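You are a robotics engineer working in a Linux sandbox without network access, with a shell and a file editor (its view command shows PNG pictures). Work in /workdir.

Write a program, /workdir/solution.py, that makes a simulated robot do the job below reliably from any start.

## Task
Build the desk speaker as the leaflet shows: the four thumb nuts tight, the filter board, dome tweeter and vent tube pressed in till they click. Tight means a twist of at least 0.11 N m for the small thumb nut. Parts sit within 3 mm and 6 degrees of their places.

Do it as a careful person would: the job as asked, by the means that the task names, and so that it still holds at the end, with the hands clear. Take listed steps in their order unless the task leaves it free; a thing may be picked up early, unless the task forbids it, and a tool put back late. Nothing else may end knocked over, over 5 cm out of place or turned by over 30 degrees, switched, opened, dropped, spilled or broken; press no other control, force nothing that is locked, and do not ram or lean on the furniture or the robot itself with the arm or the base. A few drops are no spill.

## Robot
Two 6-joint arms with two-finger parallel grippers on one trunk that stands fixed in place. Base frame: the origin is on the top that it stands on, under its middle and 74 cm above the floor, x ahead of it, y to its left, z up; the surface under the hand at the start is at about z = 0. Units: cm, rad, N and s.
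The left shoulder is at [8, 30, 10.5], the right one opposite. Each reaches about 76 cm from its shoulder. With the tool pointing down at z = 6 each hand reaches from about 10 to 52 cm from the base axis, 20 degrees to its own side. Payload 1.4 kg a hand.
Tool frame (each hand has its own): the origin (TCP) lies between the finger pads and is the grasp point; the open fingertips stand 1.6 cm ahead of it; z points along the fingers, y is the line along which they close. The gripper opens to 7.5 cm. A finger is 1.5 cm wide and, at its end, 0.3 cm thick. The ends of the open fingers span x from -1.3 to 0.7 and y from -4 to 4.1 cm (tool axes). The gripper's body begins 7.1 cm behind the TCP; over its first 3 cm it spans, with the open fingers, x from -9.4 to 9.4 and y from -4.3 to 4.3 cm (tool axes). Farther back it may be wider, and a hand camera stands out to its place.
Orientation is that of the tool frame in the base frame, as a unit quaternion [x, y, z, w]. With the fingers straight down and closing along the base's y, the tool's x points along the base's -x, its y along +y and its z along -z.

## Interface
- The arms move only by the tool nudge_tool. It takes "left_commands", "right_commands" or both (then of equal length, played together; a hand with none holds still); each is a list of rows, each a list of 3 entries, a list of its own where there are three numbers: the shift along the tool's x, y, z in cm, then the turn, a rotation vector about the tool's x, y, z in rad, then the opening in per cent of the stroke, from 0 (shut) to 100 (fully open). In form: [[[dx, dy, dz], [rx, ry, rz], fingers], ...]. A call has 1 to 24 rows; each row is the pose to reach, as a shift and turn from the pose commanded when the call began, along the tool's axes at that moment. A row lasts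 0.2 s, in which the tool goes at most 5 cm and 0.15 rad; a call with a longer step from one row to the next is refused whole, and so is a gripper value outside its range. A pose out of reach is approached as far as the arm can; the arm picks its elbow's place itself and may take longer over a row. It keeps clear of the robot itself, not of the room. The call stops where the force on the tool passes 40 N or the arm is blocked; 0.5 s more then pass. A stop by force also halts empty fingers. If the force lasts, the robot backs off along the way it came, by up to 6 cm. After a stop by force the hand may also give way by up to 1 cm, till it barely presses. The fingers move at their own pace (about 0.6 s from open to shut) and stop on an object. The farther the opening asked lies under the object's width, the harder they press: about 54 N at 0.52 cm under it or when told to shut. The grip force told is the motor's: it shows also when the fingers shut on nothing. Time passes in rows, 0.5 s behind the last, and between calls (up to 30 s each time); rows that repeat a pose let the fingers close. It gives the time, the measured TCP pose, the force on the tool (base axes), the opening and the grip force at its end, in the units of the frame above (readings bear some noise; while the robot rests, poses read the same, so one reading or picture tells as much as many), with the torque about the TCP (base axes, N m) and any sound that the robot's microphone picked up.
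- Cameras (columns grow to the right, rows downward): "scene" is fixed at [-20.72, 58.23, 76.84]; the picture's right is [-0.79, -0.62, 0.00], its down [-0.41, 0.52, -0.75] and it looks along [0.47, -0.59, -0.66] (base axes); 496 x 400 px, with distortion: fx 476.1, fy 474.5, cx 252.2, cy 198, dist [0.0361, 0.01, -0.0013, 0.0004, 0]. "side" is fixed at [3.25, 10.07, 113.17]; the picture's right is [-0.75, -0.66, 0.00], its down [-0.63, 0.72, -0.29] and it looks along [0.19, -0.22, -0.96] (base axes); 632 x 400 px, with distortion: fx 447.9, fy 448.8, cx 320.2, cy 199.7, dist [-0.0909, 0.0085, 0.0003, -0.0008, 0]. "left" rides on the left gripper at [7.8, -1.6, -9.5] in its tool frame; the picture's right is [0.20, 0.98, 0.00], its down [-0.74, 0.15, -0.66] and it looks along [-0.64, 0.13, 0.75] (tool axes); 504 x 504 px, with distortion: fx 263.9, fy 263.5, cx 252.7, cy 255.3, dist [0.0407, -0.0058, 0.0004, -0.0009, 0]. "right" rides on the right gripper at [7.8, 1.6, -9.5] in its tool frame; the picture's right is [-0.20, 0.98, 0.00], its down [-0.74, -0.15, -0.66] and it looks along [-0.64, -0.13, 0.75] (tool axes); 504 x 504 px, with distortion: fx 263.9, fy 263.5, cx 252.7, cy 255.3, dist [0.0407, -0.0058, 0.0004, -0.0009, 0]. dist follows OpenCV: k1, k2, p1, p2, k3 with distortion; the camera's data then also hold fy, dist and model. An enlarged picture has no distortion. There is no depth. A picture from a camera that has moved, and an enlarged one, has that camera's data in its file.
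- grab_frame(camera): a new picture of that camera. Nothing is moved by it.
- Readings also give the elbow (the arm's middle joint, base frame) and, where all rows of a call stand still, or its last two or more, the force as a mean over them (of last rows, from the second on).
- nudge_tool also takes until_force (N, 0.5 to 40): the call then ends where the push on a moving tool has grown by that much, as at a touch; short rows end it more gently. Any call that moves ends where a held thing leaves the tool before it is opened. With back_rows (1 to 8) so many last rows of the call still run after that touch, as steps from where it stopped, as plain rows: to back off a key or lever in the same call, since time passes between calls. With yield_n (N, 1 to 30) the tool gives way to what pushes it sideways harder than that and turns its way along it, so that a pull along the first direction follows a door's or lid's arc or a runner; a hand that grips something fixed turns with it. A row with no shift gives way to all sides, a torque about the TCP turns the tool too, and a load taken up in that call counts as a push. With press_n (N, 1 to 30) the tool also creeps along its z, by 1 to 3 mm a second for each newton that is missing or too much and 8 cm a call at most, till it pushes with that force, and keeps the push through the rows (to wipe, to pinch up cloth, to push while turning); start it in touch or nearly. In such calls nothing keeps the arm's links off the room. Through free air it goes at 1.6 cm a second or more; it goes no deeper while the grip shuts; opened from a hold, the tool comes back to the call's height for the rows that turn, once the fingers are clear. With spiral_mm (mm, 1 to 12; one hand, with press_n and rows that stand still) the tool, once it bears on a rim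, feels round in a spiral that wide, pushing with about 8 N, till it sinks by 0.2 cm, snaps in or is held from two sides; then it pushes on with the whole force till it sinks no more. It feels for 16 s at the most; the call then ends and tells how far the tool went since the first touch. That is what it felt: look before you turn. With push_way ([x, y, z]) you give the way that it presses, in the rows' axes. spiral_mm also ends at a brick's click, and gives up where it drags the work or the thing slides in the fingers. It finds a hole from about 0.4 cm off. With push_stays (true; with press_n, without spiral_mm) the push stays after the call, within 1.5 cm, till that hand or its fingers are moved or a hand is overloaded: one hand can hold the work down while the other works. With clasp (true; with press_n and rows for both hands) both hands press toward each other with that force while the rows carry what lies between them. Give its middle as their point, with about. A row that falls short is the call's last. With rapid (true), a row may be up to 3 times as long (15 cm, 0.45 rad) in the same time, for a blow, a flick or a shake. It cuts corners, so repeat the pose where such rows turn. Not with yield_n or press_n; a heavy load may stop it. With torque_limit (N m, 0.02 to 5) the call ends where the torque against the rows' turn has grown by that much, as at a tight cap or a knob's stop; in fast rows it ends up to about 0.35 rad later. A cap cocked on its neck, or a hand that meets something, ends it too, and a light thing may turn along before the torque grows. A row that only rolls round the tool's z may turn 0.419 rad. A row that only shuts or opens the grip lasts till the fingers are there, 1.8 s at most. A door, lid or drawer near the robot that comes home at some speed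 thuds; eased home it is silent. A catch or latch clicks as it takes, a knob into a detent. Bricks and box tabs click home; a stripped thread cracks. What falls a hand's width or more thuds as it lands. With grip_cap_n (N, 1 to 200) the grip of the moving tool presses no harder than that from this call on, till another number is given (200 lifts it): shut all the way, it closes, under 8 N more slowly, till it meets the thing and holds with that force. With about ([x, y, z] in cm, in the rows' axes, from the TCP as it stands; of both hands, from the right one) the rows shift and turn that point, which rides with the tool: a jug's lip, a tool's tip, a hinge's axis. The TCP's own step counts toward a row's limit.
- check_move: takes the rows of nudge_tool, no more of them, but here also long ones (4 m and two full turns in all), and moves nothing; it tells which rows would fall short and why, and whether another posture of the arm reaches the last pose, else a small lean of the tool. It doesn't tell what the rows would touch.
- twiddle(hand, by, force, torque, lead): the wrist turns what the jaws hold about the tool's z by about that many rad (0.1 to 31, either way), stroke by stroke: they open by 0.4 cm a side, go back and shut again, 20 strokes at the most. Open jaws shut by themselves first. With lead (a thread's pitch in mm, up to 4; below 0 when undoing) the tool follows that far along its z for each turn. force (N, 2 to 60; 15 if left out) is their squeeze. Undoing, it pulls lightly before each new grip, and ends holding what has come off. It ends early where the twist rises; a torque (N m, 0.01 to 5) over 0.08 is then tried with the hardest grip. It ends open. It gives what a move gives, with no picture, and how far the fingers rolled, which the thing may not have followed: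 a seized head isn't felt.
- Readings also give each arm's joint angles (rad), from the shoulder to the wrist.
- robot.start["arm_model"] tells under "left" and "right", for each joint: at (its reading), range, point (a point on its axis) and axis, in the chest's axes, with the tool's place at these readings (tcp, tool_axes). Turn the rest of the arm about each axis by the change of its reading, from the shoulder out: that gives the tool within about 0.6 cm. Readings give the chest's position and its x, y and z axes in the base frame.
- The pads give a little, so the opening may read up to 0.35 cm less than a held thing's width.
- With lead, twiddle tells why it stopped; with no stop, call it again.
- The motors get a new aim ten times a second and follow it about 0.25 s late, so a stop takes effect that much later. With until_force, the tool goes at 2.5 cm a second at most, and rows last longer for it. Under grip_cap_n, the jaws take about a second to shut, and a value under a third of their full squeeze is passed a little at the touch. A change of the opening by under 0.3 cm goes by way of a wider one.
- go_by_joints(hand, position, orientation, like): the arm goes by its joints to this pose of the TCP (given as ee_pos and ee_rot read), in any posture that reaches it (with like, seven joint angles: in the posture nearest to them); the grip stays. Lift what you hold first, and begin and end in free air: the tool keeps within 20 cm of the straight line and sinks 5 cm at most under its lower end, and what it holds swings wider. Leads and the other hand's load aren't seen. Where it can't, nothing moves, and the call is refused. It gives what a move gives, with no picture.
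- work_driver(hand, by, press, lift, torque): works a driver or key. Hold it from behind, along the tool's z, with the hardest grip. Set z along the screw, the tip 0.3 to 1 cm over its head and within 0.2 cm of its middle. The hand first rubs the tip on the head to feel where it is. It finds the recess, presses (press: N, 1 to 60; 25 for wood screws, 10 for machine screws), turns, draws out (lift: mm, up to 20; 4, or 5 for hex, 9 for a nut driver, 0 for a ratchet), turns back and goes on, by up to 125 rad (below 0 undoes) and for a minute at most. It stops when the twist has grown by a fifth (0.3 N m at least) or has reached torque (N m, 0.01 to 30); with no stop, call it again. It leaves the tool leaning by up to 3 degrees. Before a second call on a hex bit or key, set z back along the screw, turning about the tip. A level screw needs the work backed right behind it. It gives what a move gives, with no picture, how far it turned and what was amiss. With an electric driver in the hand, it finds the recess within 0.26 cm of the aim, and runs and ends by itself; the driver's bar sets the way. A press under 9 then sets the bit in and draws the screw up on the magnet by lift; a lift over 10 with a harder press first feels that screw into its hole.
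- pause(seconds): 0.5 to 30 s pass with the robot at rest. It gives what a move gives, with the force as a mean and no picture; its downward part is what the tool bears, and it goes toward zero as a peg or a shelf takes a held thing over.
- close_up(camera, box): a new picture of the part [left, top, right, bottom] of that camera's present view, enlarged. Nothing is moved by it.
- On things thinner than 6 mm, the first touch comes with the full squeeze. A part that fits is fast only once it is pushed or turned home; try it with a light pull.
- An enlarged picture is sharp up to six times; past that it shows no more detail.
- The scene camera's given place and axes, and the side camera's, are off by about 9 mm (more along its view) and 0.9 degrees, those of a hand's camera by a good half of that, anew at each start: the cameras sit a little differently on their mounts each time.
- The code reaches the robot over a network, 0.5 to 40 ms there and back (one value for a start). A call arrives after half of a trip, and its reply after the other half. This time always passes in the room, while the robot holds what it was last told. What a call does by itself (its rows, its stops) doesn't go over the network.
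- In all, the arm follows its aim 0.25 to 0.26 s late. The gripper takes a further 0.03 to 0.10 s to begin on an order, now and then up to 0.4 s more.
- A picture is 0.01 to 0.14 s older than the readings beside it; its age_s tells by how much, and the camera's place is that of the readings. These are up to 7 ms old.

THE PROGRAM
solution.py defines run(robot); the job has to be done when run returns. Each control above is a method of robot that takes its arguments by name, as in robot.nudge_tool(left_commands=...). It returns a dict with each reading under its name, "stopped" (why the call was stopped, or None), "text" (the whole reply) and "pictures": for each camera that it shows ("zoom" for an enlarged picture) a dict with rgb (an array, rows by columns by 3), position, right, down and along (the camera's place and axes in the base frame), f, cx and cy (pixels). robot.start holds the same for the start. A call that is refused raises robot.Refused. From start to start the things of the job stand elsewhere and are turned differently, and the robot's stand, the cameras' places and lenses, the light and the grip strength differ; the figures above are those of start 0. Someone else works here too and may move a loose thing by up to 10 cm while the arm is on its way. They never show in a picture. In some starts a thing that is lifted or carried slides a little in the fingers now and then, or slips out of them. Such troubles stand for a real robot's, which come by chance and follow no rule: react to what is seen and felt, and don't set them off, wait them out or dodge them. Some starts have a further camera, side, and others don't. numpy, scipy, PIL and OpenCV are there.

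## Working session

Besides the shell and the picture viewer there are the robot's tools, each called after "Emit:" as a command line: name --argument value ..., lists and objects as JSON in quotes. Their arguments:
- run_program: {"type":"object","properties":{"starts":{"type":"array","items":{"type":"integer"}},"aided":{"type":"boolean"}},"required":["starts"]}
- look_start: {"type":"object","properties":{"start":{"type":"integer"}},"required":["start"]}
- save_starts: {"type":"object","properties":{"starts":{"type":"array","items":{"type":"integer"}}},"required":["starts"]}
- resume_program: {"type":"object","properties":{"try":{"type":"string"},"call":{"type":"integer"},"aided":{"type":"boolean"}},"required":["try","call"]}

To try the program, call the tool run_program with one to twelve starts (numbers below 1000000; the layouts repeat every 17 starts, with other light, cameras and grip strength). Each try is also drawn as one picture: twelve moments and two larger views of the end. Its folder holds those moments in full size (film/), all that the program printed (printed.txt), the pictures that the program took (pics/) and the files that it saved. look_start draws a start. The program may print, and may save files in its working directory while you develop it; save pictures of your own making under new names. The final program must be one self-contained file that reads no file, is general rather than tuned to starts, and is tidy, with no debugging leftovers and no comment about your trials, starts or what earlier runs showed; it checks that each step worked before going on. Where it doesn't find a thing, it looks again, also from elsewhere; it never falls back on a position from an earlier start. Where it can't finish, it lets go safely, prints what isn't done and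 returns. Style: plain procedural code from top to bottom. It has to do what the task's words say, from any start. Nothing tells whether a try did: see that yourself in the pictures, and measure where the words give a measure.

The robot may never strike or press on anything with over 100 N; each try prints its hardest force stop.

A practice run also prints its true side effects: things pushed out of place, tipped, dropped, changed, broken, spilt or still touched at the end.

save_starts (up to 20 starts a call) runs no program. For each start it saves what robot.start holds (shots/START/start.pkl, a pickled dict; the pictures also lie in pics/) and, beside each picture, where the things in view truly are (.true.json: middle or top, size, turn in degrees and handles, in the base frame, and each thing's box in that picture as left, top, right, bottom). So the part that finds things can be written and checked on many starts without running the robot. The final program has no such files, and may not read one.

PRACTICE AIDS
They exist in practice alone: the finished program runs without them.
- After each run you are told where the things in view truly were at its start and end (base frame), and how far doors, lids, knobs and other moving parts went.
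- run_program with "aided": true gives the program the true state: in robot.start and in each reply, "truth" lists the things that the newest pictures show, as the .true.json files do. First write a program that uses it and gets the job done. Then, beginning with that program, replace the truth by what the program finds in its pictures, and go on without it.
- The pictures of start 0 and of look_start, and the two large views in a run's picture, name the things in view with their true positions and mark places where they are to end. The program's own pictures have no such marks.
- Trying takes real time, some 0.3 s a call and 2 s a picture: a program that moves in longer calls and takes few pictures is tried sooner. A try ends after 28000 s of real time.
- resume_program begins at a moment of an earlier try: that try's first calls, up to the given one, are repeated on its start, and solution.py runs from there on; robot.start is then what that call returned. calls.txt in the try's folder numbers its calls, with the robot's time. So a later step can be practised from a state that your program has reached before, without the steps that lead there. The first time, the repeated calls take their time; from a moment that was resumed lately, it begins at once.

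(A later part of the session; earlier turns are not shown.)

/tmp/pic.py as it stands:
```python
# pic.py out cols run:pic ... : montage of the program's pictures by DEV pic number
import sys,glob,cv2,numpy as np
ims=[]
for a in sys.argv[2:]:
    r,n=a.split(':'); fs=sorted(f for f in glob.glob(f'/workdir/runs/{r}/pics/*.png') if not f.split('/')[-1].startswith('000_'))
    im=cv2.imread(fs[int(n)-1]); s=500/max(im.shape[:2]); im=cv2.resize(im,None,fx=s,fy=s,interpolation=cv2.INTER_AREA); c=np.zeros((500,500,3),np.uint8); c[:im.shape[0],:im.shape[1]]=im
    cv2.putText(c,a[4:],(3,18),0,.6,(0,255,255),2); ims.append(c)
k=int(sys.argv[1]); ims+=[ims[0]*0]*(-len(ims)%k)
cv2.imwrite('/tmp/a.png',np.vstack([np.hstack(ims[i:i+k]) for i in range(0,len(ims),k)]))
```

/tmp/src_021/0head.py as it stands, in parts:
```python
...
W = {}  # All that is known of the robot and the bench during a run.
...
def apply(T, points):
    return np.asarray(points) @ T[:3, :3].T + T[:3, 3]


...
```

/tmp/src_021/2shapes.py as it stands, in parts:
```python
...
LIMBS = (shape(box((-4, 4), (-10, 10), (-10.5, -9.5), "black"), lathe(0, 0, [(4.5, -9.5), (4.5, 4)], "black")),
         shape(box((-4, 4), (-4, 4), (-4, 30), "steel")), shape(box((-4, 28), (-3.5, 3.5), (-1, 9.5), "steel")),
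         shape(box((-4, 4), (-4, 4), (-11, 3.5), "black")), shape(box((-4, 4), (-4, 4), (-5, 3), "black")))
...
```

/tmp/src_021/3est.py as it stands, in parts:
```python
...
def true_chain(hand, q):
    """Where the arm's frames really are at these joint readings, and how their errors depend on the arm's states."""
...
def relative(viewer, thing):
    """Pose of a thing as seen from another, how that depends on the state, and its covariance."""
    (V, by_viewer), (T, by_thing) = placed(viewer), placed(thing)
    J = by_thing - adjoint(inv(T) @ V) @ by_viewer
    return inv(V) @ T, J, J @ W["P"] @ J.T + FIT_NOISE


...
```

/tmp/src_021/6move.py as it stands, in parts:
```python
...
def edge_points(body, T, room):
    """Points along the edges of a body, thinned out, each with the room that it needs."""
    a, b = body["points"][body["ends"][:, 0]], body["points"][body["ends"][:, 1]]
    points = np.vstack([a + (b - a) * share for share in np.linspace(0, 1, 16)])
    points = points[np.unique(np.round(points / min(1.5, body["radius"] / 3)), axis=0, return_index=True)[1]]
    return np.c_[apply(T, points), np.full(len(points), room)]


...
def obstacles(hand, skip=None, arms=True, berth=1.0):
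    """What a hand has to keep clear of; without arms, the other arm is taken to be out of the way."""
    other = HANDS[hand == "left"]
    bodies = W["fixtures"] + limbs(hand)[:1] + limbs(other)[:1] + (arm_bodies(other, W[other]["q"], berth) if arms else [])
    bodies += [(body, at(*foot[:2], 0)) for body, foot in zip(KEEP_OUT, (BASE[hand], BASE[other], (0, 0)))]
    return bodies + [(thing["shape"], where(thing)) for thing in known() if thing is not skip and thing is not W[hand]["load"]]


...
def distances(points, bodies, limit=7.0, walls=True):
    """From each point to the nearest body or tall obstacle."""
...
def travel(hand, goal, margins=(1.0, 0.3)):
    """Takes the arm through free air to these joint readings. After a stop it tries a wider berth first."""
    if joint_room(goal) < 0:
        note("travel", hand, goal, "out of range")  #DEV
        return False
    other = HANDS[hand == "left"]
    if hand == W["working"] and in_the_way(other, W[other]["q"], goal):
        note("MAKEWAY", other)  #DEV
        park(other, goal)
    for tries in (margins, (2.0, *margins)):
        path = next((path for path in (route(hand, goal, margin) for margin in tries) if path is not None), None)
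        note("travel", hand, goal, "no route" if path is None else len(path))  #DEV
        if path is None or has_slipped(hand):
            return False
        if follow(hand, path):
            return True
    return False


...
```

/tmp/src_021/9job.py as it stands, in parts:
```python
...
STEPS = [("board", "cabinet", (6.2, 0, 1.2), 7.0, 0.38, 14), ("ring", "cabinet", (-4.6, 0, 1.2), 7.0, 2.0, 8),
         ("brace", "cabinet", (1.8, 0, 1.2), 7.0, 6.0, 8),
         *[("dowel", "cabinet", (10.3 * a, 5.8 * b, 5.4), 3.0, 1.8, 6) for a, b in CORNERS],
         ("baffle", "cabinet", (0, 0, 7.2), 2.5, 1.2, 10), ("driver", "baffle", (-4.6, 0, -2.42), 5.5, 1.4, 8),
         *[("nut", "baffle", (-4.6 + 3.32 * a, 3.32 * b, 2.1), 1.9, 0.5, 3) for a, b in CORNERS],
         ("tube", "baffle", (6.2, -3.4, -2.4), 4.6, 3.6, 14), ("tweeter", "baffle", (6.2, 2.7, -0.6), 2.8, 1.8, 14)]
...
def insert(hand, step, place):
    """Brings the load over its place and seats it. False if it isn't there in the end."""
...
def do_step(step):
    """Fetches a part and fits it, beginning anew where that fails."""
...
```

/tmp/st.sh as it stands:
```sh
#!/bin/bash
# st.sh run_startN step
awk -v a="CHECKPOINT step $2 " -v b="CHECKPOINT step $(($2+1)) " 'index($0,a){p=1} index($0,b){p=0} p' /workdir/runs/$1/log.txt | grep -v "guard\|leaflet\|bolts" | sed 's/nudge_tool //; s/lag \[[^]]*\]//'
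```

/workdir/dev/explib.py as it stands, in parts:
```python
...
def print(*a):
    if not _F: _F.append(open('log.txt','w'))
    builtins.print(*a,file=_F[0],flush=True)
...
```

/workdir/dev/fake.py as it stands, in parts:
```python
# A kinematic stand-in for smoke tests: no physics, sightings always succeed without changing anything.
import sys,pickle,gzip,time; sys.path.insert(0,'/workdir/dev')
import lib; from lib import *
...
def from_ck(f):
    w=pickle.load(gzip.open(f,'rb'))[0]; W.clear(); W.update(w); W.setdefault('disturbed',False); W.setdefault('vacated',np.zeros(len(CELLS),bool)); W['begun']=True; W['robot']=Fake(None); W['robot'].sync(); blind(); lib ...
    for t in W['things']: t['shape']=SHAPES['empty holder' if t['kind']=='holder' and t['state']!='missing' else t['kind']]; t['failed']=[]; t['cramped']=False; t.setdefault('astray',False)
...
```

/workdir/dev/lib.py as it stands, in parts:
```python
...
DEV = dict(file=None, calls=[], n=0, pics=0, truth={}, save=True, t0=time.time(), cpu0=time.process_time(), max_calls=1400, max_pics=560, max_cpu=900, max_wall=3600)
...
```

```bash
cd /workdir; for r in runs/01[4-9]_* runs/02*; do n=${r##*start}; l=$((n%17)); if [ $l = 1 -o $l = 2 ]; then echo "$r L$l $(grep -h 'PLAN baffle\|SLID baffle\|dropped baffle\|PLACED baffle' $r/log.txt 2>/dev/null | cut -c1-52 | head -7| tr '\n' '|')"; fi; done; /tmp/st.sh 017_start86 7 | cut -c1-150 | sed -n 18,48p; /tmp/st.sh 017_start87 7 | cut -c1-150 | grep -A16 "SLID"; ls runs/021_start171; python3 /tmp/pic.py 3 021_start171:87 021_start171:88 021_start171:89 021_start189:109 021_start189:110 021_start189:111
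```

```text
runs/014_start52 L1 [303] PLAN baffle ('left', 2, 24, 12, True, 2.06)|[324] PLACED baffle True [-0.    0.02  0.04] TRUE in|
runs/015_start19 L2 
runs/015_start36 L2 
runs/017_start104 L2 [425] PLAN baffle ('right', 4, 36, 0, True, 3.42)|[432] PLAN baffle ('right', 2, 24, 12, False, 2.47)|[449] PLAN baffle ('left', 1, 8, 0, True, 1.79)|[472] PLACED baffle True [-0.02 -0.01 -0.01] [ 0.02 |
runs/017_start86 L1 [249] PLAN baffle ('left', 2, 24, 12, True, 2.06)|[262] dropped baffle|[265] PLACED baffle None [-0. -0.  0.] [ 0. -0.  0.]|[273] PLACED baffle None [-0.    0.    0.37] [ 0. -0|
runs/017_start87 L2 [336] PLAN baffle ('right', 2, 24, 12, False, 2.55)|[352] PLAN baffle ('left', 2, 36, 0, True, 2.99)|[363] SLID baffle [ 0.31 -0.03 -1.21  0.01 -0.18  0.|
runs/018_start103 L1 
runs/018_start121 L2 [434] PLAN baffle ('right', 2, 24, 12, False, 2.25)|[453] PLAN baffle ('left', 1, 8, 0, True, 1.81)|[476] PLACED baffle True [-0.02  0.01  0.02] [-0.09 |
runs/019_start138 L2 [309] PLAN baffle ('right', 2, 24, 12, False, 2.54) |[328] PLAN baffle ('left', 2, 24, 12, True, 2.79) |[354] PLACED baffle True [-0.01  0.04  0.03] [ 0.07 |
runs/020_start154 L1 [219] PLAN baffle ('left', 2, 24, 12, True, 2.25) |[250] PLACED baffle True [0.01 0.05 0.01] [-0.19 -0.|
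runs/020_start155 L2 [303] PLAN baffle ('right', 2, 24, 12, False, 2.53) |[322] PLAN baffle ('left', 2, 24, 12, True, 2.77) |[348] PLACED baffle True [-0.02 -0.01  0.04] [ 0.12 |
runs/020_start172 L2 [305] PLAN baffle ('right', 2, 24, 12, False, 2.51) |[322] PLAN baffle ('left', 2, 24, 12, True, 2.8) |[349] PLACED baffle True [-0.02  0.02  0.05] [ 0.15 |
runs/021_start171 L1 [214] PLAN baffle ('left', 2, 24, 12, True, 2.26) |[229] dropped baffle|[233] PLACED baffle True [-0.02  0.01 -0.23] [-1.35 |
runs/021_start189 L2 [308] PLAN baffle ('right', 2, 24, 12, False, 2.54) |[327] PLAN baffle ('left', 2, 36, 0, True, 2.45) |[341] SLID baffle [ 0.65 -0.03 -1.82 -0.   -0.26  0.|[360] PLACED baffle None [ 0. -0. -0.] [ 0. -0. -0.]|[370] PLACED baffle None [ 0. -0. -0.] [ 0. -0. -0.]|
[255] left t=405.5 rows 2  at [50.2  56.44  3.49]  F [-1.8, -1.4, 0.1] gap 3.09 52.5 
[256] left t=407.0 rows 5  at [49.61 56.    6.28]  F [-5.3, -4.0, -4.5] gap 3.09 52.0 
[257] fit left pic105 baffle held share 0.85 col 1.00 blur 4.4 d [0.03 0.03 0.  ] [-0.   0.1 -0.2]
[257] travel left [ 0.62 -0.34  2.13  1.05  1.83  0.67] 93
[258] left t=410.9 rows 14  at [39.09 35.07 28.16]  F [4.6, 0.0, 2.8] gap 3.09 51.8 
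[259] left t=413.5 rows 14  at [19.25 22.78 21.56]  F [-0.4, -0.5, -1.4] gap 0.0 40.4 stopped in row 11 (left hand): the arm was blocked; the comman t
[259] travel left [ 0.62 -0.34  2.13  1.05  1.83  0.67] 19
[260] left t=415.3 rows 6  at [25.85 18.13 12.17]  F [0.6, 0.9, 1.4] gap 0.0 40.0  stops so far: 1
[261] fit left pic106 cabinet loose share 0.35 col 0.94 blur 2.0 d [ 0.03  0.14 -0.04] [ 0.   0.1 -0.5]
[261] fit left pic106 cabinet loose share 0.35 col 0.93 blur 15.7 d [ 0.03  0.16 -0.03] [-0.  -0.  -0.7]
[261] fit left pic106 cabinet loose share 0.07 col 0.90 blur 76.6 d [-1.74 -1.49  0.02] [-0.   0.  17.6]
[262] fit scene pic107 cabinet loose share 0.42 col 0.98 blur 1.0 d [-0.02  0.04  0.  ] [ 0.  0. -0.]
[262] dropped baffle
[262] lost baffle [32.44 18.2  10.28]
[263] left t=417.2 rows 2  at [25.89 18.23 13.57]  F [-1.4, 0.2, -1.5] gap 0.0 39.9  stops so far: 1
[264] left t=418.5 rows 2  at [25.93 18.22 13.66]  F [-0.5, 0.0, 0.7] gap 4.49 0.0  stops so far: 1
[265] fit left pic108 cabinet loose share 0.31 col 0.96 blur 1.2 d [ 0.04  0.04 -0.02] [0.  0.  0.1]
[265] fit left pic108 baffle loose share 0.20 col 0.96 blur 4.0 d [-0.17 -0.02 -1.22] [ 0.3 -0.2 -0.2]
[265] fit left pic108 baffle loose share 0.13 col 0.95 blur 17.0 d [-0.73 -0.88 -0.88] [ 1.5 -6.8 -6.9]
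[265] PLACED baffle None [-0. -0.  0.] [ 0. -0.  0.] False TRUE in cabinet [ 5.91 -4.32  9.3 ] foot [6.6, 11.9] yaw -4 tilt 6 cabinet [31.5, 17.9, 3.6
[266] left t=420.6 rows 2  at [25.93 18.21 13.66]  F [0.2, -0.2, 0.2] gap 1.95 0.1  stops so far: 1
[267] left t=423.4 rows 11  at [25.85 17.98 10.83]  F [-0.2, 0.1, -0.3] gap 1.95 0.0  stops so far: 1
[267] settle [-0.11 -0.07 -0.13] [-0.01  0.13  0.28]
[268] left t=425.7 rows 9  at [25.82 17.92 10.74]  F [0.5, -0.1, 0.7] gap 1.95 0.1  stops so far: 1
[268] settle [-0.08 -0.01 -0.04] [ 0.21  0.07 -0.21]
[269] left t=427.4 rows 6 {'until_force': 14} at [26.16 17.7  10.47]  F [-0.4, 0.9, -0.2] gap 1.95 0.0 stopped in row 6 (left hand): the force on the 
[269] PRESS baffle 14 0.3679669888145263 False
[270] left t=428.3 rows 2  at [25.98 17.81 11.06]  F [-0.9, 0.9, -3.3] gap 1.95 0.0  stops so far: 1
[271] left t=429.4 rows 2  at [25.97 17.77 11.07]  F [-0.4, 0.8, -1.3] gap 4.03 0.2  stops so far: 1
[272] left t=430.2 rows 1  at [26.27 17.49 11.22]  F [1.9, -0.7, 0.9] gap 4.03 0.1  stops so far: 1
[273] fit left pic109 cabinet loose share 0.37 col 0.95 blur 1.3 d [ 0.02  0.06 -0.08] [-0.   0.1 -0.2]
[363] SLID baffle [ 0.31 -0.03 -1.21  0.01 -0.18  0.  ]
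[363] travel left [ 0.01 -0.08  1.92  1.29  2.03  1.58] 85
[364] left t=541.7 rows 18  at [ 23.21 -26.37   4.74]  F [1.9, -2.3, -0.2] gap 3.08 59.6  left hand out of reach, approached as far as the arm can: ro
[364] travel left [ 0.01 -0.08  1.92  1.29  2.03  1.58] 85
[365] left t=542.5 rows 18  at [ 23.21 -26.37   4.73]  F [1.5, -2.4, 0.2] gap 3.08 59.2  left hand out of reach, approached as far as the arm can: row
[365] travel left [0.36 0.75 1.07 1.08 1.97 1.1 ] 51
[366] left t=543.6 rows 16  at [ 23.21 -26.37   4.73]  F [0.6, -2.6, 0.0] gap 3.08 60.5  left hand out of reach, approached as far as the arm can: row
[366] travel left [0.36 0.75 1.07 1.08 1.97 1.1 ] 61
[367] left t=544.6 rows 17  at [ 23.21 -26.37   4.73]  F [0.5, -1.8, -0.8] gap 3.08 59.9  left hand out of reach, approached as far as the arm can: ro
[367] travel left [ 1.25  1.21  0.24  1.21  1.4  -0.28] out of range
[367] FAILED 7 baffle
[367] travel left [0.36 0.75 1.07 1.08 1.97 1.1 ] 51
[368] left t=545.7 rows 16  at [ 23.21 -26.37   4.73]  F [1.0, -2.1, -0.3] gap 3.08 60.1  left hand out of reach, approached as far as the arm can: ro
[368] travel left [0.36 0.75 1.07 1.08 1.97 1.1 ] 61
[369] left t=546.7 rows 17  at [ 23.21 -26.36   4.73]  F [0.5, -2.2, -1.0] gap 3.08 59.8  left hand out of reach, approached as far as the arm can: ro
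[369] travel left [ 1.25  1.21  0.24  1.21  1.4  -0.28] out of range
[369] travel left [-0.71 -0.18  1.49  1.2   1.56 -0.  ] 82
calls.pkl
calls.txt
ck0.pkl
ck1.pkl
ck10.pkl
ck11.pkl
ck2.pkl
ck3.pkl
ck4.pkl
ck5.pkl
ck6.pkl
ck7.pkl
ck8.pkl
ck9.pkl
f021.jpg
f022.jpg
f024.jpg
f025.jpg
f026.jpg
f027.jpg
f030.jpg
f031.jpg
f033.jpg
f034.jpg
f035.jpg
f038.jpg
f039.jpg
f040.jpg
f042.jpg
f043.jpg
f044.jpg
f047.jpg
f048.jpg
f049.jpg
f051.jpg
f052.jpg
f053.jpg
f056.jpg
f057.jpg
f058.jpg
f060.jpg
f061.jpg
f062.jpg
f063.jpg
f066.jpg
f067.jpg
f068.jpg
f070.jpg
f071.jpg
f072.jpg
f075.jpg
f076.jpg
f077.jpg
f079.jpg
f080.jpg
f081.jpg
f093.jpg
f094.jpg
f104.jpg
f105.jpg
f106.jpg
f109.jpg
f110.jpg
f111.jpg
f113.jpg
f114.jpg
f115.jpg
f116.jpg
f119.jpg
f120.jpg
f121.jpg
f125.jpg
f126.jpg
f127.jpg
f131.jpg
f132.jpg
f133.jpg
f134.jpg
f138.jpg
f139.jpg
f140.jpg
f141.jpg
f143.jpg
f144.jpg
f145.jpg
f146.jpg
f148.jpg
f149.jpg
f150.jpg
f151.jpg
f154.jpg
f155.jpg
f156.jpg
f160.jpg
f161.jpg
f162.jpg
f168.jpg
f171.jpg
f174.jpg
f180.jpg
f183.jpg
f186.jpg
f189.jpg
f190.jpg
f191.jpg
f192.jpg
f193.jpg
f197.jpg
f198.jpg
f199.jpg
f205.jpg
f208.jpg
f211.jpg
f217.jpg
f220.jpg
f223.jpg
f226.jpg
f227.jpg
f228.jpg
f229.jpg
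f230.jpg
f233.jpg
f234.jpg
f235.jpg
f240.jpg
f243.jpg
f246.jpg
f251.jpg
f254.jpg
f257.jpg
f260.jpg
f261.jpg
f262.jpg
f263.jpg
f264.jpg
f268.jpg
f269.jpg
f270.jpg
f276.jpg
f279.jpg
f282.jpg
f288.jpg
f291.jpg
f294.jpg
f297.jpg
f298.jpg
f299.jpg
f300.jpg
f301.jpg
f302.jpg
f303.jpg
f304.jpg
f305.jpg
f309.jpg
f310.jpg
f311.jpg
f317.jpg
f320.jpg
f323.jpg
f329.jpg
f332.jpg
f335.jpg
f338.jpg
f339.jpg
f356.jpg
f357.jpg
f358.jpg
f362.jpg
f363.jpg
f364.jpg
f370.jpg
f373.jpg
f376.jpg
f382.jpg
f385.jpg
f388.jpg
f391.jpg
f392.jpg
f393.jpg
f394.jpg
f395.jpg
f396.jpg
f397.jpg
f398.jpg
f399.jpg
f403.jpg
f404.jpg
f405.jpg
f411.jpg
f414.jpg
f417.jpg
f423.jpg
f426.jpg
f429.jpg
f432.jpg
f433.jpg
f434.jpg
f435.jpg
f436.jpg
f440.jpg
f441.jpg
f442.jpg
f448.jpg
f451.jpg
f454.jpg
film
film.png
fits.pkl
log.txt
pics
printed.txt
solution.py
```

View /tmp/a.png

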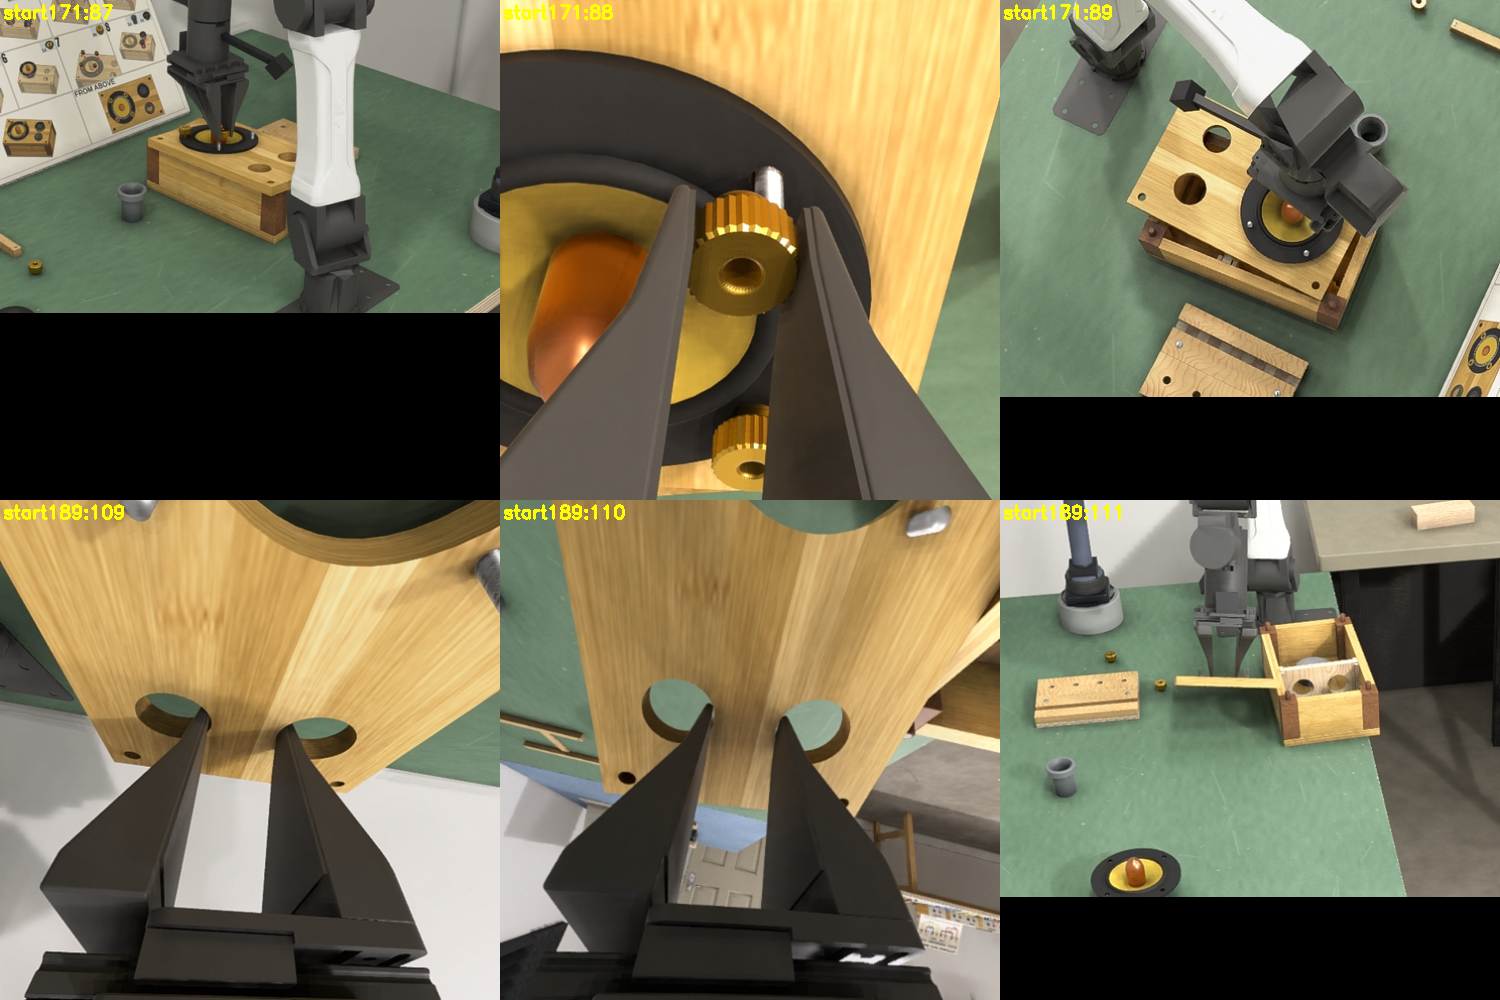

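```bash
cd /workdir; sed -n 60,219p src/6move.py; sed -n 269,309p src/6move.py; grep -n "\] left t=35[0-9]\|\] left t=34[0-9]" runs/021_start171/log.txt | cut -c1-300 | tail -6; /tmp/st.sh 020_start154 7 | cut -c1-150 | sed -n 20,34p;  /tmp/st.sh 014_start52 7 | cut -c1-150 | sed -n 18,32p
```

```text
    bodies = W["fixtures"] + limbs(hand)[:1] + limbs(other)[:1] + (arm_bodies(other, W[other]["q"], berth) if arms else [])
    bodies += [(body, at(*foot[:2], 0)) for body, foot in zip(KEEP_OUT, (BASE[hand], BASE[other], (0, 0)))]
    return bodies + [(thing["shape"], where(thing)) for thing in known() if thing is not skip and thing is not W[hand]["load"]]


def on_grid(field, points):
    cell = np.clip(np.round(points[:, :2] - CELLS[0, :2]).astype(int), 0, (len(GRID_X) - 1, len(GRID_Y) - 1))
    return field.reshape(len(GRID_X), -1)[cell[:, 0], cell[:, 1]]


def distances(points, bodies, limit=7.0, walls=True):
    """From each point to the nearest body or tall obstacle."""
    nearest = np.full(len(points), limit, float)
    if walls:
        nearest = np.minimum(limit, np.maximum(on_grid(W["to tall"], points), points[:, 2] - on_grid(W["tall"], points)))
    for body, T in bodies:
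        local = (points[:, :3] - T[:3, 3]) @ T[:3, :3]
        near = np.nonzero(np.linalg.norm(local - body["middle"], axis=1) < body["radius"] + limit)[0]
        if len(near):
            d = local[near].astype(np.float32) @ body["planes"][:, :3].T + np.where(body["lids"], -1e3, body["planes"][:, 3])
            d = np.maximum.reduceat(d, body["starts"], axis=1)
            for h in np.nonzero(body["hole"])[0]:
                d[:, :h] = np.maximum(d[:, :h], -d[:, h:h + 1])
            nearest[near] = np.minimum(nearest[near], d[:, ~body["hole"]].min(1))
    return nearest


def clearance(hand, qs, points, bodies, tools=None, floors=0.0, radius=5.0):
    """For each posture, how much more room than it needs the arm has; points ride with the tool."""
    chains = [true_chain(hand, q)[0] for q in qs]
    tools = [frames[-1] for frames in chains] if tools is None else tools
    riding = np.vstack([np.c_[apply(T, points[:, :3]), points[:, 3]] for T in tools])
    balls = np.vstack([arm_points(frames, radius) for frames in chains])
    rooms = [(distances(p, bodies, limit) - p[:, 3]).reshape(len(qs), -1).min(1) for p, limit in ((riding, 3.0), (balls, 7.0))]
    by_shoulder = np.array([apply(inv(frames[2]) @ T, points[:, :3]) for frames, T in zip(chains, tools)])
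    rooms.append(((np.abs(by_shoulder - LIMBS[1]["middle"]) - np.ptp(LIMBS[1]["points"], axis=0) / 2).max(2) - points[:, 3]).min(1))
    return np.min(rooms + [(p[:, 2] - p[:, 3]).reshape(len(qs), -1).min(1) - floors for p in (riding, balls)], 0)


def riding_points(hand):
    arm = W[hand]
    points = hand_points(hand, max(arm["gap"], arm["opening"]))
    if not arm["load"]:
        return points
    return np.vstack([points, edge_points(arm["load"]["shape"], relative(arm, arm["load"])[0], 1.8 if arm["load"]["kind"] == "cabinet" else 0.2)])


def filled(corners):
    """Joint readings, close together, along straight legs from corner to corner."""
    return np.vstack([np.linspace(a, b, 2 + int(np.abs(b - a) @ SWEEP / 2.5)) for a, b in zip(corners, corners[1:])])


def is_free(trip, *corners):
    """Whether a path keeps its distance from everything; less is asked near the trip's ends."""
    path = filled(corners)
    apart = np.abs(path[:, None] - trip["ends"]) @ SWEEP
    needed, floors = np.minimum(trip["margin"], (trip["rooms"] + 0.12 * apart).min(1)), np.minimum(4.0, (trip["lows"] + 0.15 * apart).min(1))
    return all(np.all(clearance(trip["hand"], path[k::4], trip["points"], trip["bodies"], None, floors[k::4]) >= needed[k::4])
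               for k in (2, 0, 1, 3) if k < len(path))


def explore(trip):
    """Grows trees of free legs from both ends of a trip until they meet. Returns the corners, or None."""
    trees, rng = [[[q]] for q in trip["ends"]], W["rng"]
    for n in range(700):
        own, other = trees[n % 2], trees[1 - n % 2]
        target = posture(trip["hand"], *rng.uniform((-2.2, 16, 8, -0.2, -1.9), (2.2, 44, 34, 0.9, 1.9)))
        if n % 3:
            target = own[rng.integers(len(own))][-1] + rng.normal(0, 5 / SWEEP)
        near = min(own, key=lambda way: np.abs(way[-1] - target) @ SWEEP)
        q = np.clip(near[-1] + (target - near[-1]) * min(1, 30 / (np.abs(target - near[-1]) @ SWEEP)), *trip["limits"])
        if (chain(trip["hand"], q)[-1, 2, 2] < -0.2 or n % 3) and is_free(trip, near[-1], q):
            own.append(near + [q])
            across = min(other, key=lambda way: np.abs(way[-1] - q) @ SWEEP)
            if is_free(trip, q, across[-1]):
                return (own[-1] + across[::-1])[::1 - 2 * (n % 2)]
    return None


def route(hand, goal, margin):
    """A path of joint readings from where the arm is to a goal that keeps this margin, or None."""
    ends, points, bodies = np.array([W[hand]["q"], goal]), riding_points(hand), obstacles(hand, berth=min(1.0, margin))
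    trip = dict(hand=hand, ends=ends, points=points, bodies=bodies, margin=margin, limits=(LOW + 0.07, HIGH - 0.07),
                rooms=np.minimum(margin, clearance(hand, ends, points, bodies)) - 0.15,
                lows=[max(0, apply(where(dict(hand=hand, q=q)), points[:, :3])[:, 2].min() - 2.5) for q in ends])
    if trip["rooms"][1] < -1.2:
        note("goal blocked", trip["rooms"])  #DEV
        return None
    detours = [np.array([0, -fold, fold - lift, lift * 0.8, 0, 0]) for lift, fold in DETOURS]
    for pair in [(d, d) for d in detours] + [pair for d in detours[2:] for pair in ((d, detours[0]), (detours[0], d))]:
        corners = [ends[0], *np.clip(ends + pair, *trip["limits"]), goal]
        if is_free(trip, *corners):
            return filled(corners)
    corners = explore(trip)
    note("explore", margin, corners and len(corners))  #DEV
    if corners is None:
        return None
    kept = [0]
    while kept[-1] < len(corners) - 1:
        kept.append(next(k for k in range(len(corners) - 1, kept[-1], -1) if k == kept[-1] + 1 or is_free(trip, corners[kept[-1]], corners[k])))
    return filled([corners[k] for k in kept])


def between(A, B, count):
    way = untwist(inv(A) @ B)
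    return [A @ twist(way * (k + 1) / count) for k in range(count)]


def nudge(hand, poses, openings=None, **options):
    """Commands the tool, as the arm reads it, through these poses, and keeps track of where the command has got to."""
    arm, steps, fingers, scale = W[hand], [], [], 3 if "rapid" in options else 1
    for before, T, opening in zip([arm["aimed"]] + poses, poses, openings or [arm["opening"]] * len(poses)):
        way = untwist(inv(before) @ T) / scale
        steps += between(before, T, 1 + int(max(np.linalg.norm(way[:3]) / 4.8, np.linalg.norm(way[3:]) / 0.145)))
        fingers += [min(100.0, 100 * opening / STROKE)] * (len(steps) - len(fingers))
        arm["opening"] = opening
    for first in range(0, len(steps), 24):
        start, part = arm["aimed"], steps[first:first + 24]
        rows = [[row[:3].tolist(), row[3:].tolist(), f] for row, f in zip((untwist(inv(start) @ T) for T in part), fingers[first:])]
        reply = call("nudge_tool", **{hand + "_commands": rows}, **options)
        here, arm["aimed"] = chain(hand, arm["q"])[-1], part[-1]
        reply["whole"] = not reply["stopped"] and "out of reach" not in reply["text"]
        if "row's line" in reply["text"]:
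            passed = [start] + [T for a, b in zip([start] + part, part) for T in between(a, b, 12)]
            arm["aimed"] = min(passed, key=lambda T: np.linalg.norm(T[:3, 3] - here[:3, 3]))
        elif not reply["whole"]:
            arm["aimed"] = here
        if not reply["whole"]:
            break
    return reply


def take_up_sag(hand, slack=0.5):
    """In free air, counts further moves from where the tool is, if that is off its aim by more than friction explains."""
    arm = W[hand]
    here = chain(hand, arm["q"])[-1]
    off = untwist(inv(arm["aimed"]) @ here)
    if max(np.linalg.norm(off[:3]), 20 * np.linalg.norm(off[3:])) > slack:
        if slack: note("sag", off)  #DEV
        arm["aimed"] = here


def follow(hand, path):
    """Runs along a path, easing in and out. False if the arm was stopped."""
    tools = [chain(hand, q)[-1] for q in path]
    pace = (3.4, 0.11) if W[hand]["load"] else (4.2, 0.125)
    steps = [untwist(inv(a) @ b) for a, b in zip(tools, tools[1:])]
    marks = np.r_[0, np.cumsum([max(np.linalg.norm(s[:3]) / pace[0], np.linalg.norm(s[3:]) / pace[1], 1e-6) for s in steps])]
    for part in np.array_split(np.linspace(0, marks[-1], 601), 1 + int(marks[-1] / 21.5)):
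        count = 3 + int(part[-1] - part[0])
        speed = np.minimum(1, np.minimum(np.arange(count) + 1, count - np.arange(count)) / 2)
        along = part[0] + (part[-1] - part[0]) * np.cumsum(speed) / speed.sum()
        qs = np.array([np.interp(along, marks, column) for column in path.T]).T
        take_up_sag(hand)
        if not nudge(hand, [chain(hand, q)[-1] for q in qs])["whole"]:
            return False
    take_up_sag(hand)
    return True


def rise(hand, height, step=1.2):
    """Lifts the tool straight up, as far as the arm's reach allows."""
    T = where(W[hand])
    while height > 0.3 and joint_room(readings_for(hand, at(0, 0, height) @ T)) < 0:
        height -= 0.3
    return shift(hand, at(0, 0, height) @ T, step)


def set_fingers(hand, opening, **options):
    W[hand]["opening"] = min(opening, STROKE)
    return nudge(hand, [W[hand]["aimed"]] * 2, **options)


def posture(hand, turn, reach, height, tilt, roll=0.0):
    """Joint readings for the tool at a turn about the shoulder, a reach from it and a height, tilted outward."""
    T = at(*BASE[hand][:2], 0, turn) @ pose(ry(-tilt) @ rz(roll) @ DOWN, (reach, 0, height))
    return joint_angles(hand, T) - W["x"][W[hand]["states"][OFFSET]]


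def in_the_way(hand, q, goal):
    """Whether an arm in a posture hinders the other from taking its goal posture and from rising there."""
    other = HANDS[hand == "left"]
    frames, points = true_chain(other, goal)[0], riding_points(other)
    points = np.vstack([np.c_[apply(frames[-1], points[:, :3]), points[:, 3]], arm_points(frames)])
    return (distances(np.vstack([points, points + (0, 0, 3, 0)]), arm_bodies(hand, q), 8.0, False) - np.tile(points[:, 3], 2)).min() < 1


def park(hand, goal=None):
    """Lifts an arm out of the other's way, and clear of the posture that the other is to take."""
    outward = 1 if hand == "left" else -1
    for turn, *rest in PARKING:
        q = posture(hand, outward * turn, *rest)
        if (goal is None or not in_the_way(hand, q, goal)) and clearance(hand, [q], riding_points(hand), obstacles(hand))[0] > 1.5 and travel(hand, q):
            return


def use(hand):
    """Clears the way for a hand."""
    idle, W["working"] = W["working"], hand
    if idle not in (None, hand):
        park(idle)
[226] left t=371.8 rows 9  at [50.16 56.17  3.11]  F [1.6, -0.4, -0.8] gap 4.37 0.0 
[226] settle [0.03 0.04 0.26] [ 0.01 -0.25 -0.35]
[227] left t=374.1 rows 9  at [50.24 56.22  3.44]  F [-6.6, -3.3, -2.3] gap 4.37 0.0 
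[227] settle [-0.05 -0.02 -0.07] [-0.01  0.06  0.22]
[228] left t=375.3 rows 2  at [50.24 56.18  3.43]  F [1.1, -0.4, 0.7] gap 3.21 52.0 
[229] left t=376.6 rows 4  at [49.45 55.84  6.48]  F [3.2, 1.3, -2.4] gap 3.21 51.6 
[229] sag [ 1.1   0.23  0.63 -0.01  0.04  0.  ]
[230] left t=377.4 rows 1  at [49.43 55.84  7.36]  F [-8.6, -4.9, -4.2] gap 3.21 51.5 
[231] fit left pic86 baffle held share 0.87 col 0.99 blur 4.2 d [-0.03  0.02  0.01] [-0.3  0.1 -0.2]
[231] travel left [ 0.62 -0.34  2.15  1.02  1.83  0.66] 93
[232] left t=381.2 rows 14  at [38.37 34.26 28.38]  F [2.9, 1.0, 1.1] gap 3.21 51.8 
[232] sag [ 1.01 -0.14  0.55 -0.    0.01  0.02]
[233] left t=384.6 rows 14  at [26.11 18.54 11.7 ]  F [-0.7, -0.3, -1.4] gap 3.21 52.3 
[233] sag [-0.66  0.68  0.15 -0.02 -0.02 -0.  ]
[234] fit left pic87 cabinet loose share 0.72 col 0.90 blur 2.0 d [-0.17 -0.11  0.01] [0.  0.2 0.5]
[309] left t=484.4 rows 2  at [50.65 55.53  3.26]  F [-0.6, -0.5, 0.8] gap 3.21 52.0 
[310] left t=485.8 rows 4  at [50.08 55.27  6.52]  F [-2.0, -1.5, -2.8] gap 3.21 52.0 
[311] fit left pic112 baffle held share 0.85 col 0.99 blur 4.0 d [ 0.02 -0.03  0.01] [0.8 0.3 0.5]
[311] fit left pic112 baffle held share 0.85 col 0.99 blur 12.2 d [ 0.02 -0.03  0.01] [0.8 0.3 0.5]
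[311] travel left [ 0.64 -0.31  2.13  1.05  1.84  0.68] 98
[312] left t=491.4 rows 23  at [24.88 17.49 10.89]  F [-1.8, 1.7, -3.5] gap 3.24 51.7 
[313] fit left pic113 cabinet loose share 0.94 col 0.99 blur 1.8 d [-0.12 -0.03  0.02] [ 0.  -0.   0.2]
[314] fit left pic114 baffle held share 0.84 col 1.00 blur 1.0 d [ 0. -0. -0.] [-0. -0.  0.]
[315] left t=494.1 rows 9  at [25.41 17.22 10.4 ]  F [-0.6, -0.3, -2.0] gap 3.24 52.2 
[316] fit left pic115 cabinet loose share 0.88 col 0.99 blur 0.6 d [ 0.02 -0.01 -0.02] [-0.  -0.1 -0. ]
[316] fit left pic115 baffle held share 0.84 col 1.00 blur 1.0 d [ 0. -0. -0.] [-0. -0. -0.]
[317] left t=496.6 rows 9  at [25.4  17.14 10.33]  F [1.2, -0.3, -2.2] gap 3.24 52.5 
[317] settle [ 0.27 -0.04  0.22] [ 0.08 -0.57 -0.04]
[318] left t=499.0 rows 9  at [25.52 17.15 10.46]  F [-0.6, 0.3, -1.3] gap 3.24 52.0 
[318] settle [ 0.15 -0.04  0.07] [ 0.14 -0.31 -0.15]
```

```bash
cd /workdir; cat > /tmp/t16.py <<'E'
import sys; sys.path.insert(0,'/workdir/dev')
from fake import *
import fake
_follow=lib.follow
def follow(hand,path):
    L=W[hand]['load']
    if L and L['kind']=='baffle':
        pts=edge_points(L['shape'],relative(W[hand],L)[0],0); out=[]
        bodies=obstacles(hand)
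        for q in path[::max(1,len(path)//14)]:
            fr=true_chain(hand,q)[0]; P=np.c_[apply(fr[-1],pts[:,:3]),pts[:,3]]
            own=distances(P,limbs_at(hand,q)[:3],9.0,False).min()
            ds=[distances(P,[b],9.0,False).min() for b in bodies]; k=int(np.argmin(ds))
            out.append(f"{fr[-1][:3,3].round(0).astype(int).tolist()} own{own:.1f} b{k}:{ds[k]:.1f} w{distances(P,[],9.0).min():.1f} z{P[:,2].min():.0f}")
        print('\n   '+'\n   '.join(out))
    return _follow(hand,path)
def limbs_at(hand,q): return list(zip(LIMBS, true_chain(hand,q)[0][[0,2,3,4,5]]))
lib.follow=follow
first=True
for a in sys.argv[1:]:
    from_ck(f'/workdir/runs/{a}/ck7.pkl'); W['time']=0
    if first: fake.blind=lambda:None; first=False
    f=f'/tmp/fake_{a}.txt'; lib.DEV['file']=open(f,'w'); lib.DEV['n']=0; lib.DEV['cpu0']=time.process_time()
    lib.snap=lambda name,*a:dict(camera=W['cameras'][name])
    t=time.time(); print(a,lib.do_step(STEPS[7]),round(time.time()-t),' ; '.join(l.split(' ',1)[1].strip()[:60] for l in open(f) if any(w in l for w in ('PLAN','no route','explore','blocked'))))
E
timeout 200 python3 /tmp/t16.py 021_start171 021_start189; sed -n 25,58p src/6move.py; grep -n "^LIMBS" -A6 src/*.py
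```

```text
   [50, 56, 7] own9.0 b1:3.9 w9.0 z4
   [48, 55, 18] own9.0 b1:6.0 w9.0 z15
   [44, 53, 27] own9.0 b1:8.8 w9.0 z24
   [44, 49, 28] own9.0 b1:6.5 w9.0 z25
   [43, 44, 29] own9.0 b1:7.0 w9.0 z26
   [41, 39, 29] own9.0 b1:8.4 w9.0 z27
   [39, 35, 29] own9.0 b0:9.0 w9.0 z27
   [37, 32, 29] own9.0 b0:9.0 w9.0 z27
   [34, 29, 29] own9.0 b0:9.0 w9.0 z26
   [30, 26, 28] own9.0 b0:9.0 w9.0 z25
   [27, 25, 27] own9.0 b0:9.0 w9.0 z24
   [24, 24, 25] own8.0 b2:8.0 w9.0 z22
   [21, 23, 23] own5.9 b2:5.9 w9.0 z20
   [18, 23, 21] own3.8 b2:3.8 w9.0 z18
   [21, 21, 18] own5.1 b9:4.9 w9.0 z16
   [24, 19, 14] own6.9 b27:3.7 w9.0 z12
021_start171 True 1 PLAN baffle ('left', 2, 24, 12, True, 2.26)

   [59, -13, 6] own9.0 b17:3.8 w9.0 z4
   [58, -13, 10] own9.0 b17:4.5 w9.0 z8
   [56, -15, 11] own9.0 b17:5.6 w9.0 z9
   [54, -17, 12] own9.0 b17:7.3 w9.0 z9
   [51, -19, 13] own9.0 b0:9.0 w9.0 z9
   [49, -21, 13] own9.0 b0:9.0 w9.0 z9
   [47, -22, 13] own9.0 b17:6.4 w9.0 z9
   [44, -24, 13] own9.0 b17:5.2 w9.0 z9
   [41, -25, 13] own9.0 b17:4.9 w9.0 z9
   [39, -26, 13] own9.0 b17:5.9 w9.0 z8
   [36, -27, 12] own9.0 b12:6.3 w9.0 z8
   [33, -27, 11] own9.0 b12:5.7 w9.0 z7
   [30, -28, 10] own9.0 b12:5.1 w9.0 z7
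   [27, -28, 9] own7.2 b12:4.4 w9.0 z6
   [25, -28, 8] own4.0 b12:3.6 w9.0 z5
   [23, -28, 6] own3.8 b12:2.4 w9.0 z4

   [24, -27, 6] own9.0 b3:0.7 w9.0 z4
   [26, -25, 7] own9.0 b3:2.6 w9.0 z5
   [30, -22, 8] own9.0 b12:4.5 w9.0 z6
   [33, -19, 9] own9.0 b12:5.7 w9.0 z7
   [36, -15, 10] own9.0 b12:6.8 w9.0 z8
   [38, -11, 11] own9.0 b17:5.8 w9.0 z9
   [40, -7, 12] own9.0 b11:5.3 w9.0 z10
   [41, -2, 13] own9.0 b11:3.8 w9.0 z11
   [42, 2, 13] own9.0 b11:4.1 w9.0 z11
   [43, 6, 13] own9.0 b23:4.0 w9.0 z11
   [42, 10, 13] own9.0 b23:2.9 w9.0 z11
   [42, 14, 13] own9.0 b23:2.6 w9.0 z11
   [41, 18, 12] own9.0 b25:2.3 w9.0 z11
   [39, 22, 12] own9.0 b24:1.6 w9.0 z10
021_start189 True 7 PLAN baffle ('right', 2, 24, 12, False, 2.54) ; PLAN baffle ('left', 2, 36, 0, True, 2.45)
def hand_points(hand, gap):
    """Points on the fingers, the gripper's body and its camera, each with the room that it needs."""
    points, sections = [], np.array(FINGER)
    for z in (1.6, 1.1, 0.5, -0.2, -0.9, -1.8, -2.8, -3.9, -5.1, -6.6):
        back, inner, outer = (np.interp(-z, -sections[:, 0], column) for column in sections.T[1:])
        points += [(x, k * (gap / 2 + y), z, 0.17 - 0.06 * z) for x in np.linspace(0.68, back, 2 + int(0.7 - back))
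                   for y in (inner, outer) for k in SIDES]
    points += [(x, y, z, 0.8) for x in np.linspace(-9.4, 5, 8) for y in (-4.2, -1.4, 1.4, 4.2) for z in (-7.1, -12) if x < 0 or abs(y) < 2 or z < -8]
    housing = apply(camera_mount(hand), [(x, y, z) for x in (-2.2, 0, 2.2) for y in (-2.2, 0, 2.2) for z in (0, -2.5)])
    return np.vstack([points, np.c_[housing, np.full(len(housing), 0.8)]])


def edge_points(body, T, room):
    """Points along the edges of a body, thinned out, each with the room that it needs."""
    a, b = body["points"][body["ends"][:, 0]], body["points"][body["ends"][:, 1]]
    points = np.vstack([a + (b - a) * share for share in np.linspace(0, 1, 16)])
    points = points[np.unique(np.round(points / min(1.5, body["radius"] / 3)), axis=0, return_index=True)[1]]
    return np.c_[apply(T, points), np.full(len(points), room)]


def arm_points(frames, radius=5.0):
    """Balls along the upper arm, the forearm and the wrist."""
    balls = [(2, (0, 0, 15)), (2, (0, 0, 21)), (3, (0, 0, 0)), *[(3, (x, 0, 6)) for x in (4, 9.5, 15, 20.5, 26)], (5, (0, 0, 0)), (6, (0, 0, -4))]
    return np.array([(*apply(frames[k], point), radius) for k, point in balls])


def arm_bodies(hand, q, berth=1.0):
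    """An arm's moving links and its hand, grown by a share of the distance that the robot keeps between its arms."""
    bodies = zip([*LIMBS[1:], W[hand]["shape"]], berth * np.array([3, 4, 5, 5, 6]), true_chain(hand, q)[0][[2, 3, 4, 5, 7]])
    return [(dict(body, planes=body["planes"] - np.float32([0, 0, 0, by]), radius=body["radius"] + by), T) for body, by, T in bodies]


def obstacles(hand, skip=None, arms=True, berth=1.0):
    """What a hand has to keep clear of; without arms, the other arm is taken to be out of the way."""
src/2shapes.py:135:LIMBS = (shape(box((-4, 4), (-10, 10), (-10.5, -9.5), "black"), lathe(0, 0, [(4.5, -9.5), (4.5, 4)], "black")),
src/2shapes.py-136-         shape(box((-4, 4), (-4, 4), (-4, 30), "steel")), shape(box((-4, 28), (-3.5, 3.5), (-1, 9.5), "steel")),
src/2shapes.py-137-         shape(box((-4, 4), (-4, 4), (-11, 3.5), "black")), shape(box((-4, 4), (-4, 4), (-5, 3), "black")))
src/2shapes.py-138-# The room that a hand has to stay out of: round its own arm's foot, round the other arm's and round the mast's.
src/2shapes.py-139-KEEP_OUT = [shape(lathe(0, 0, profile, "black")) for profile in ([(5.8, 2), (5.8, 11)], [(6.5, 2), (6.5, 25)], [(5.6, 0), (5.6, 6), (4.9, 10.5)])]
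```

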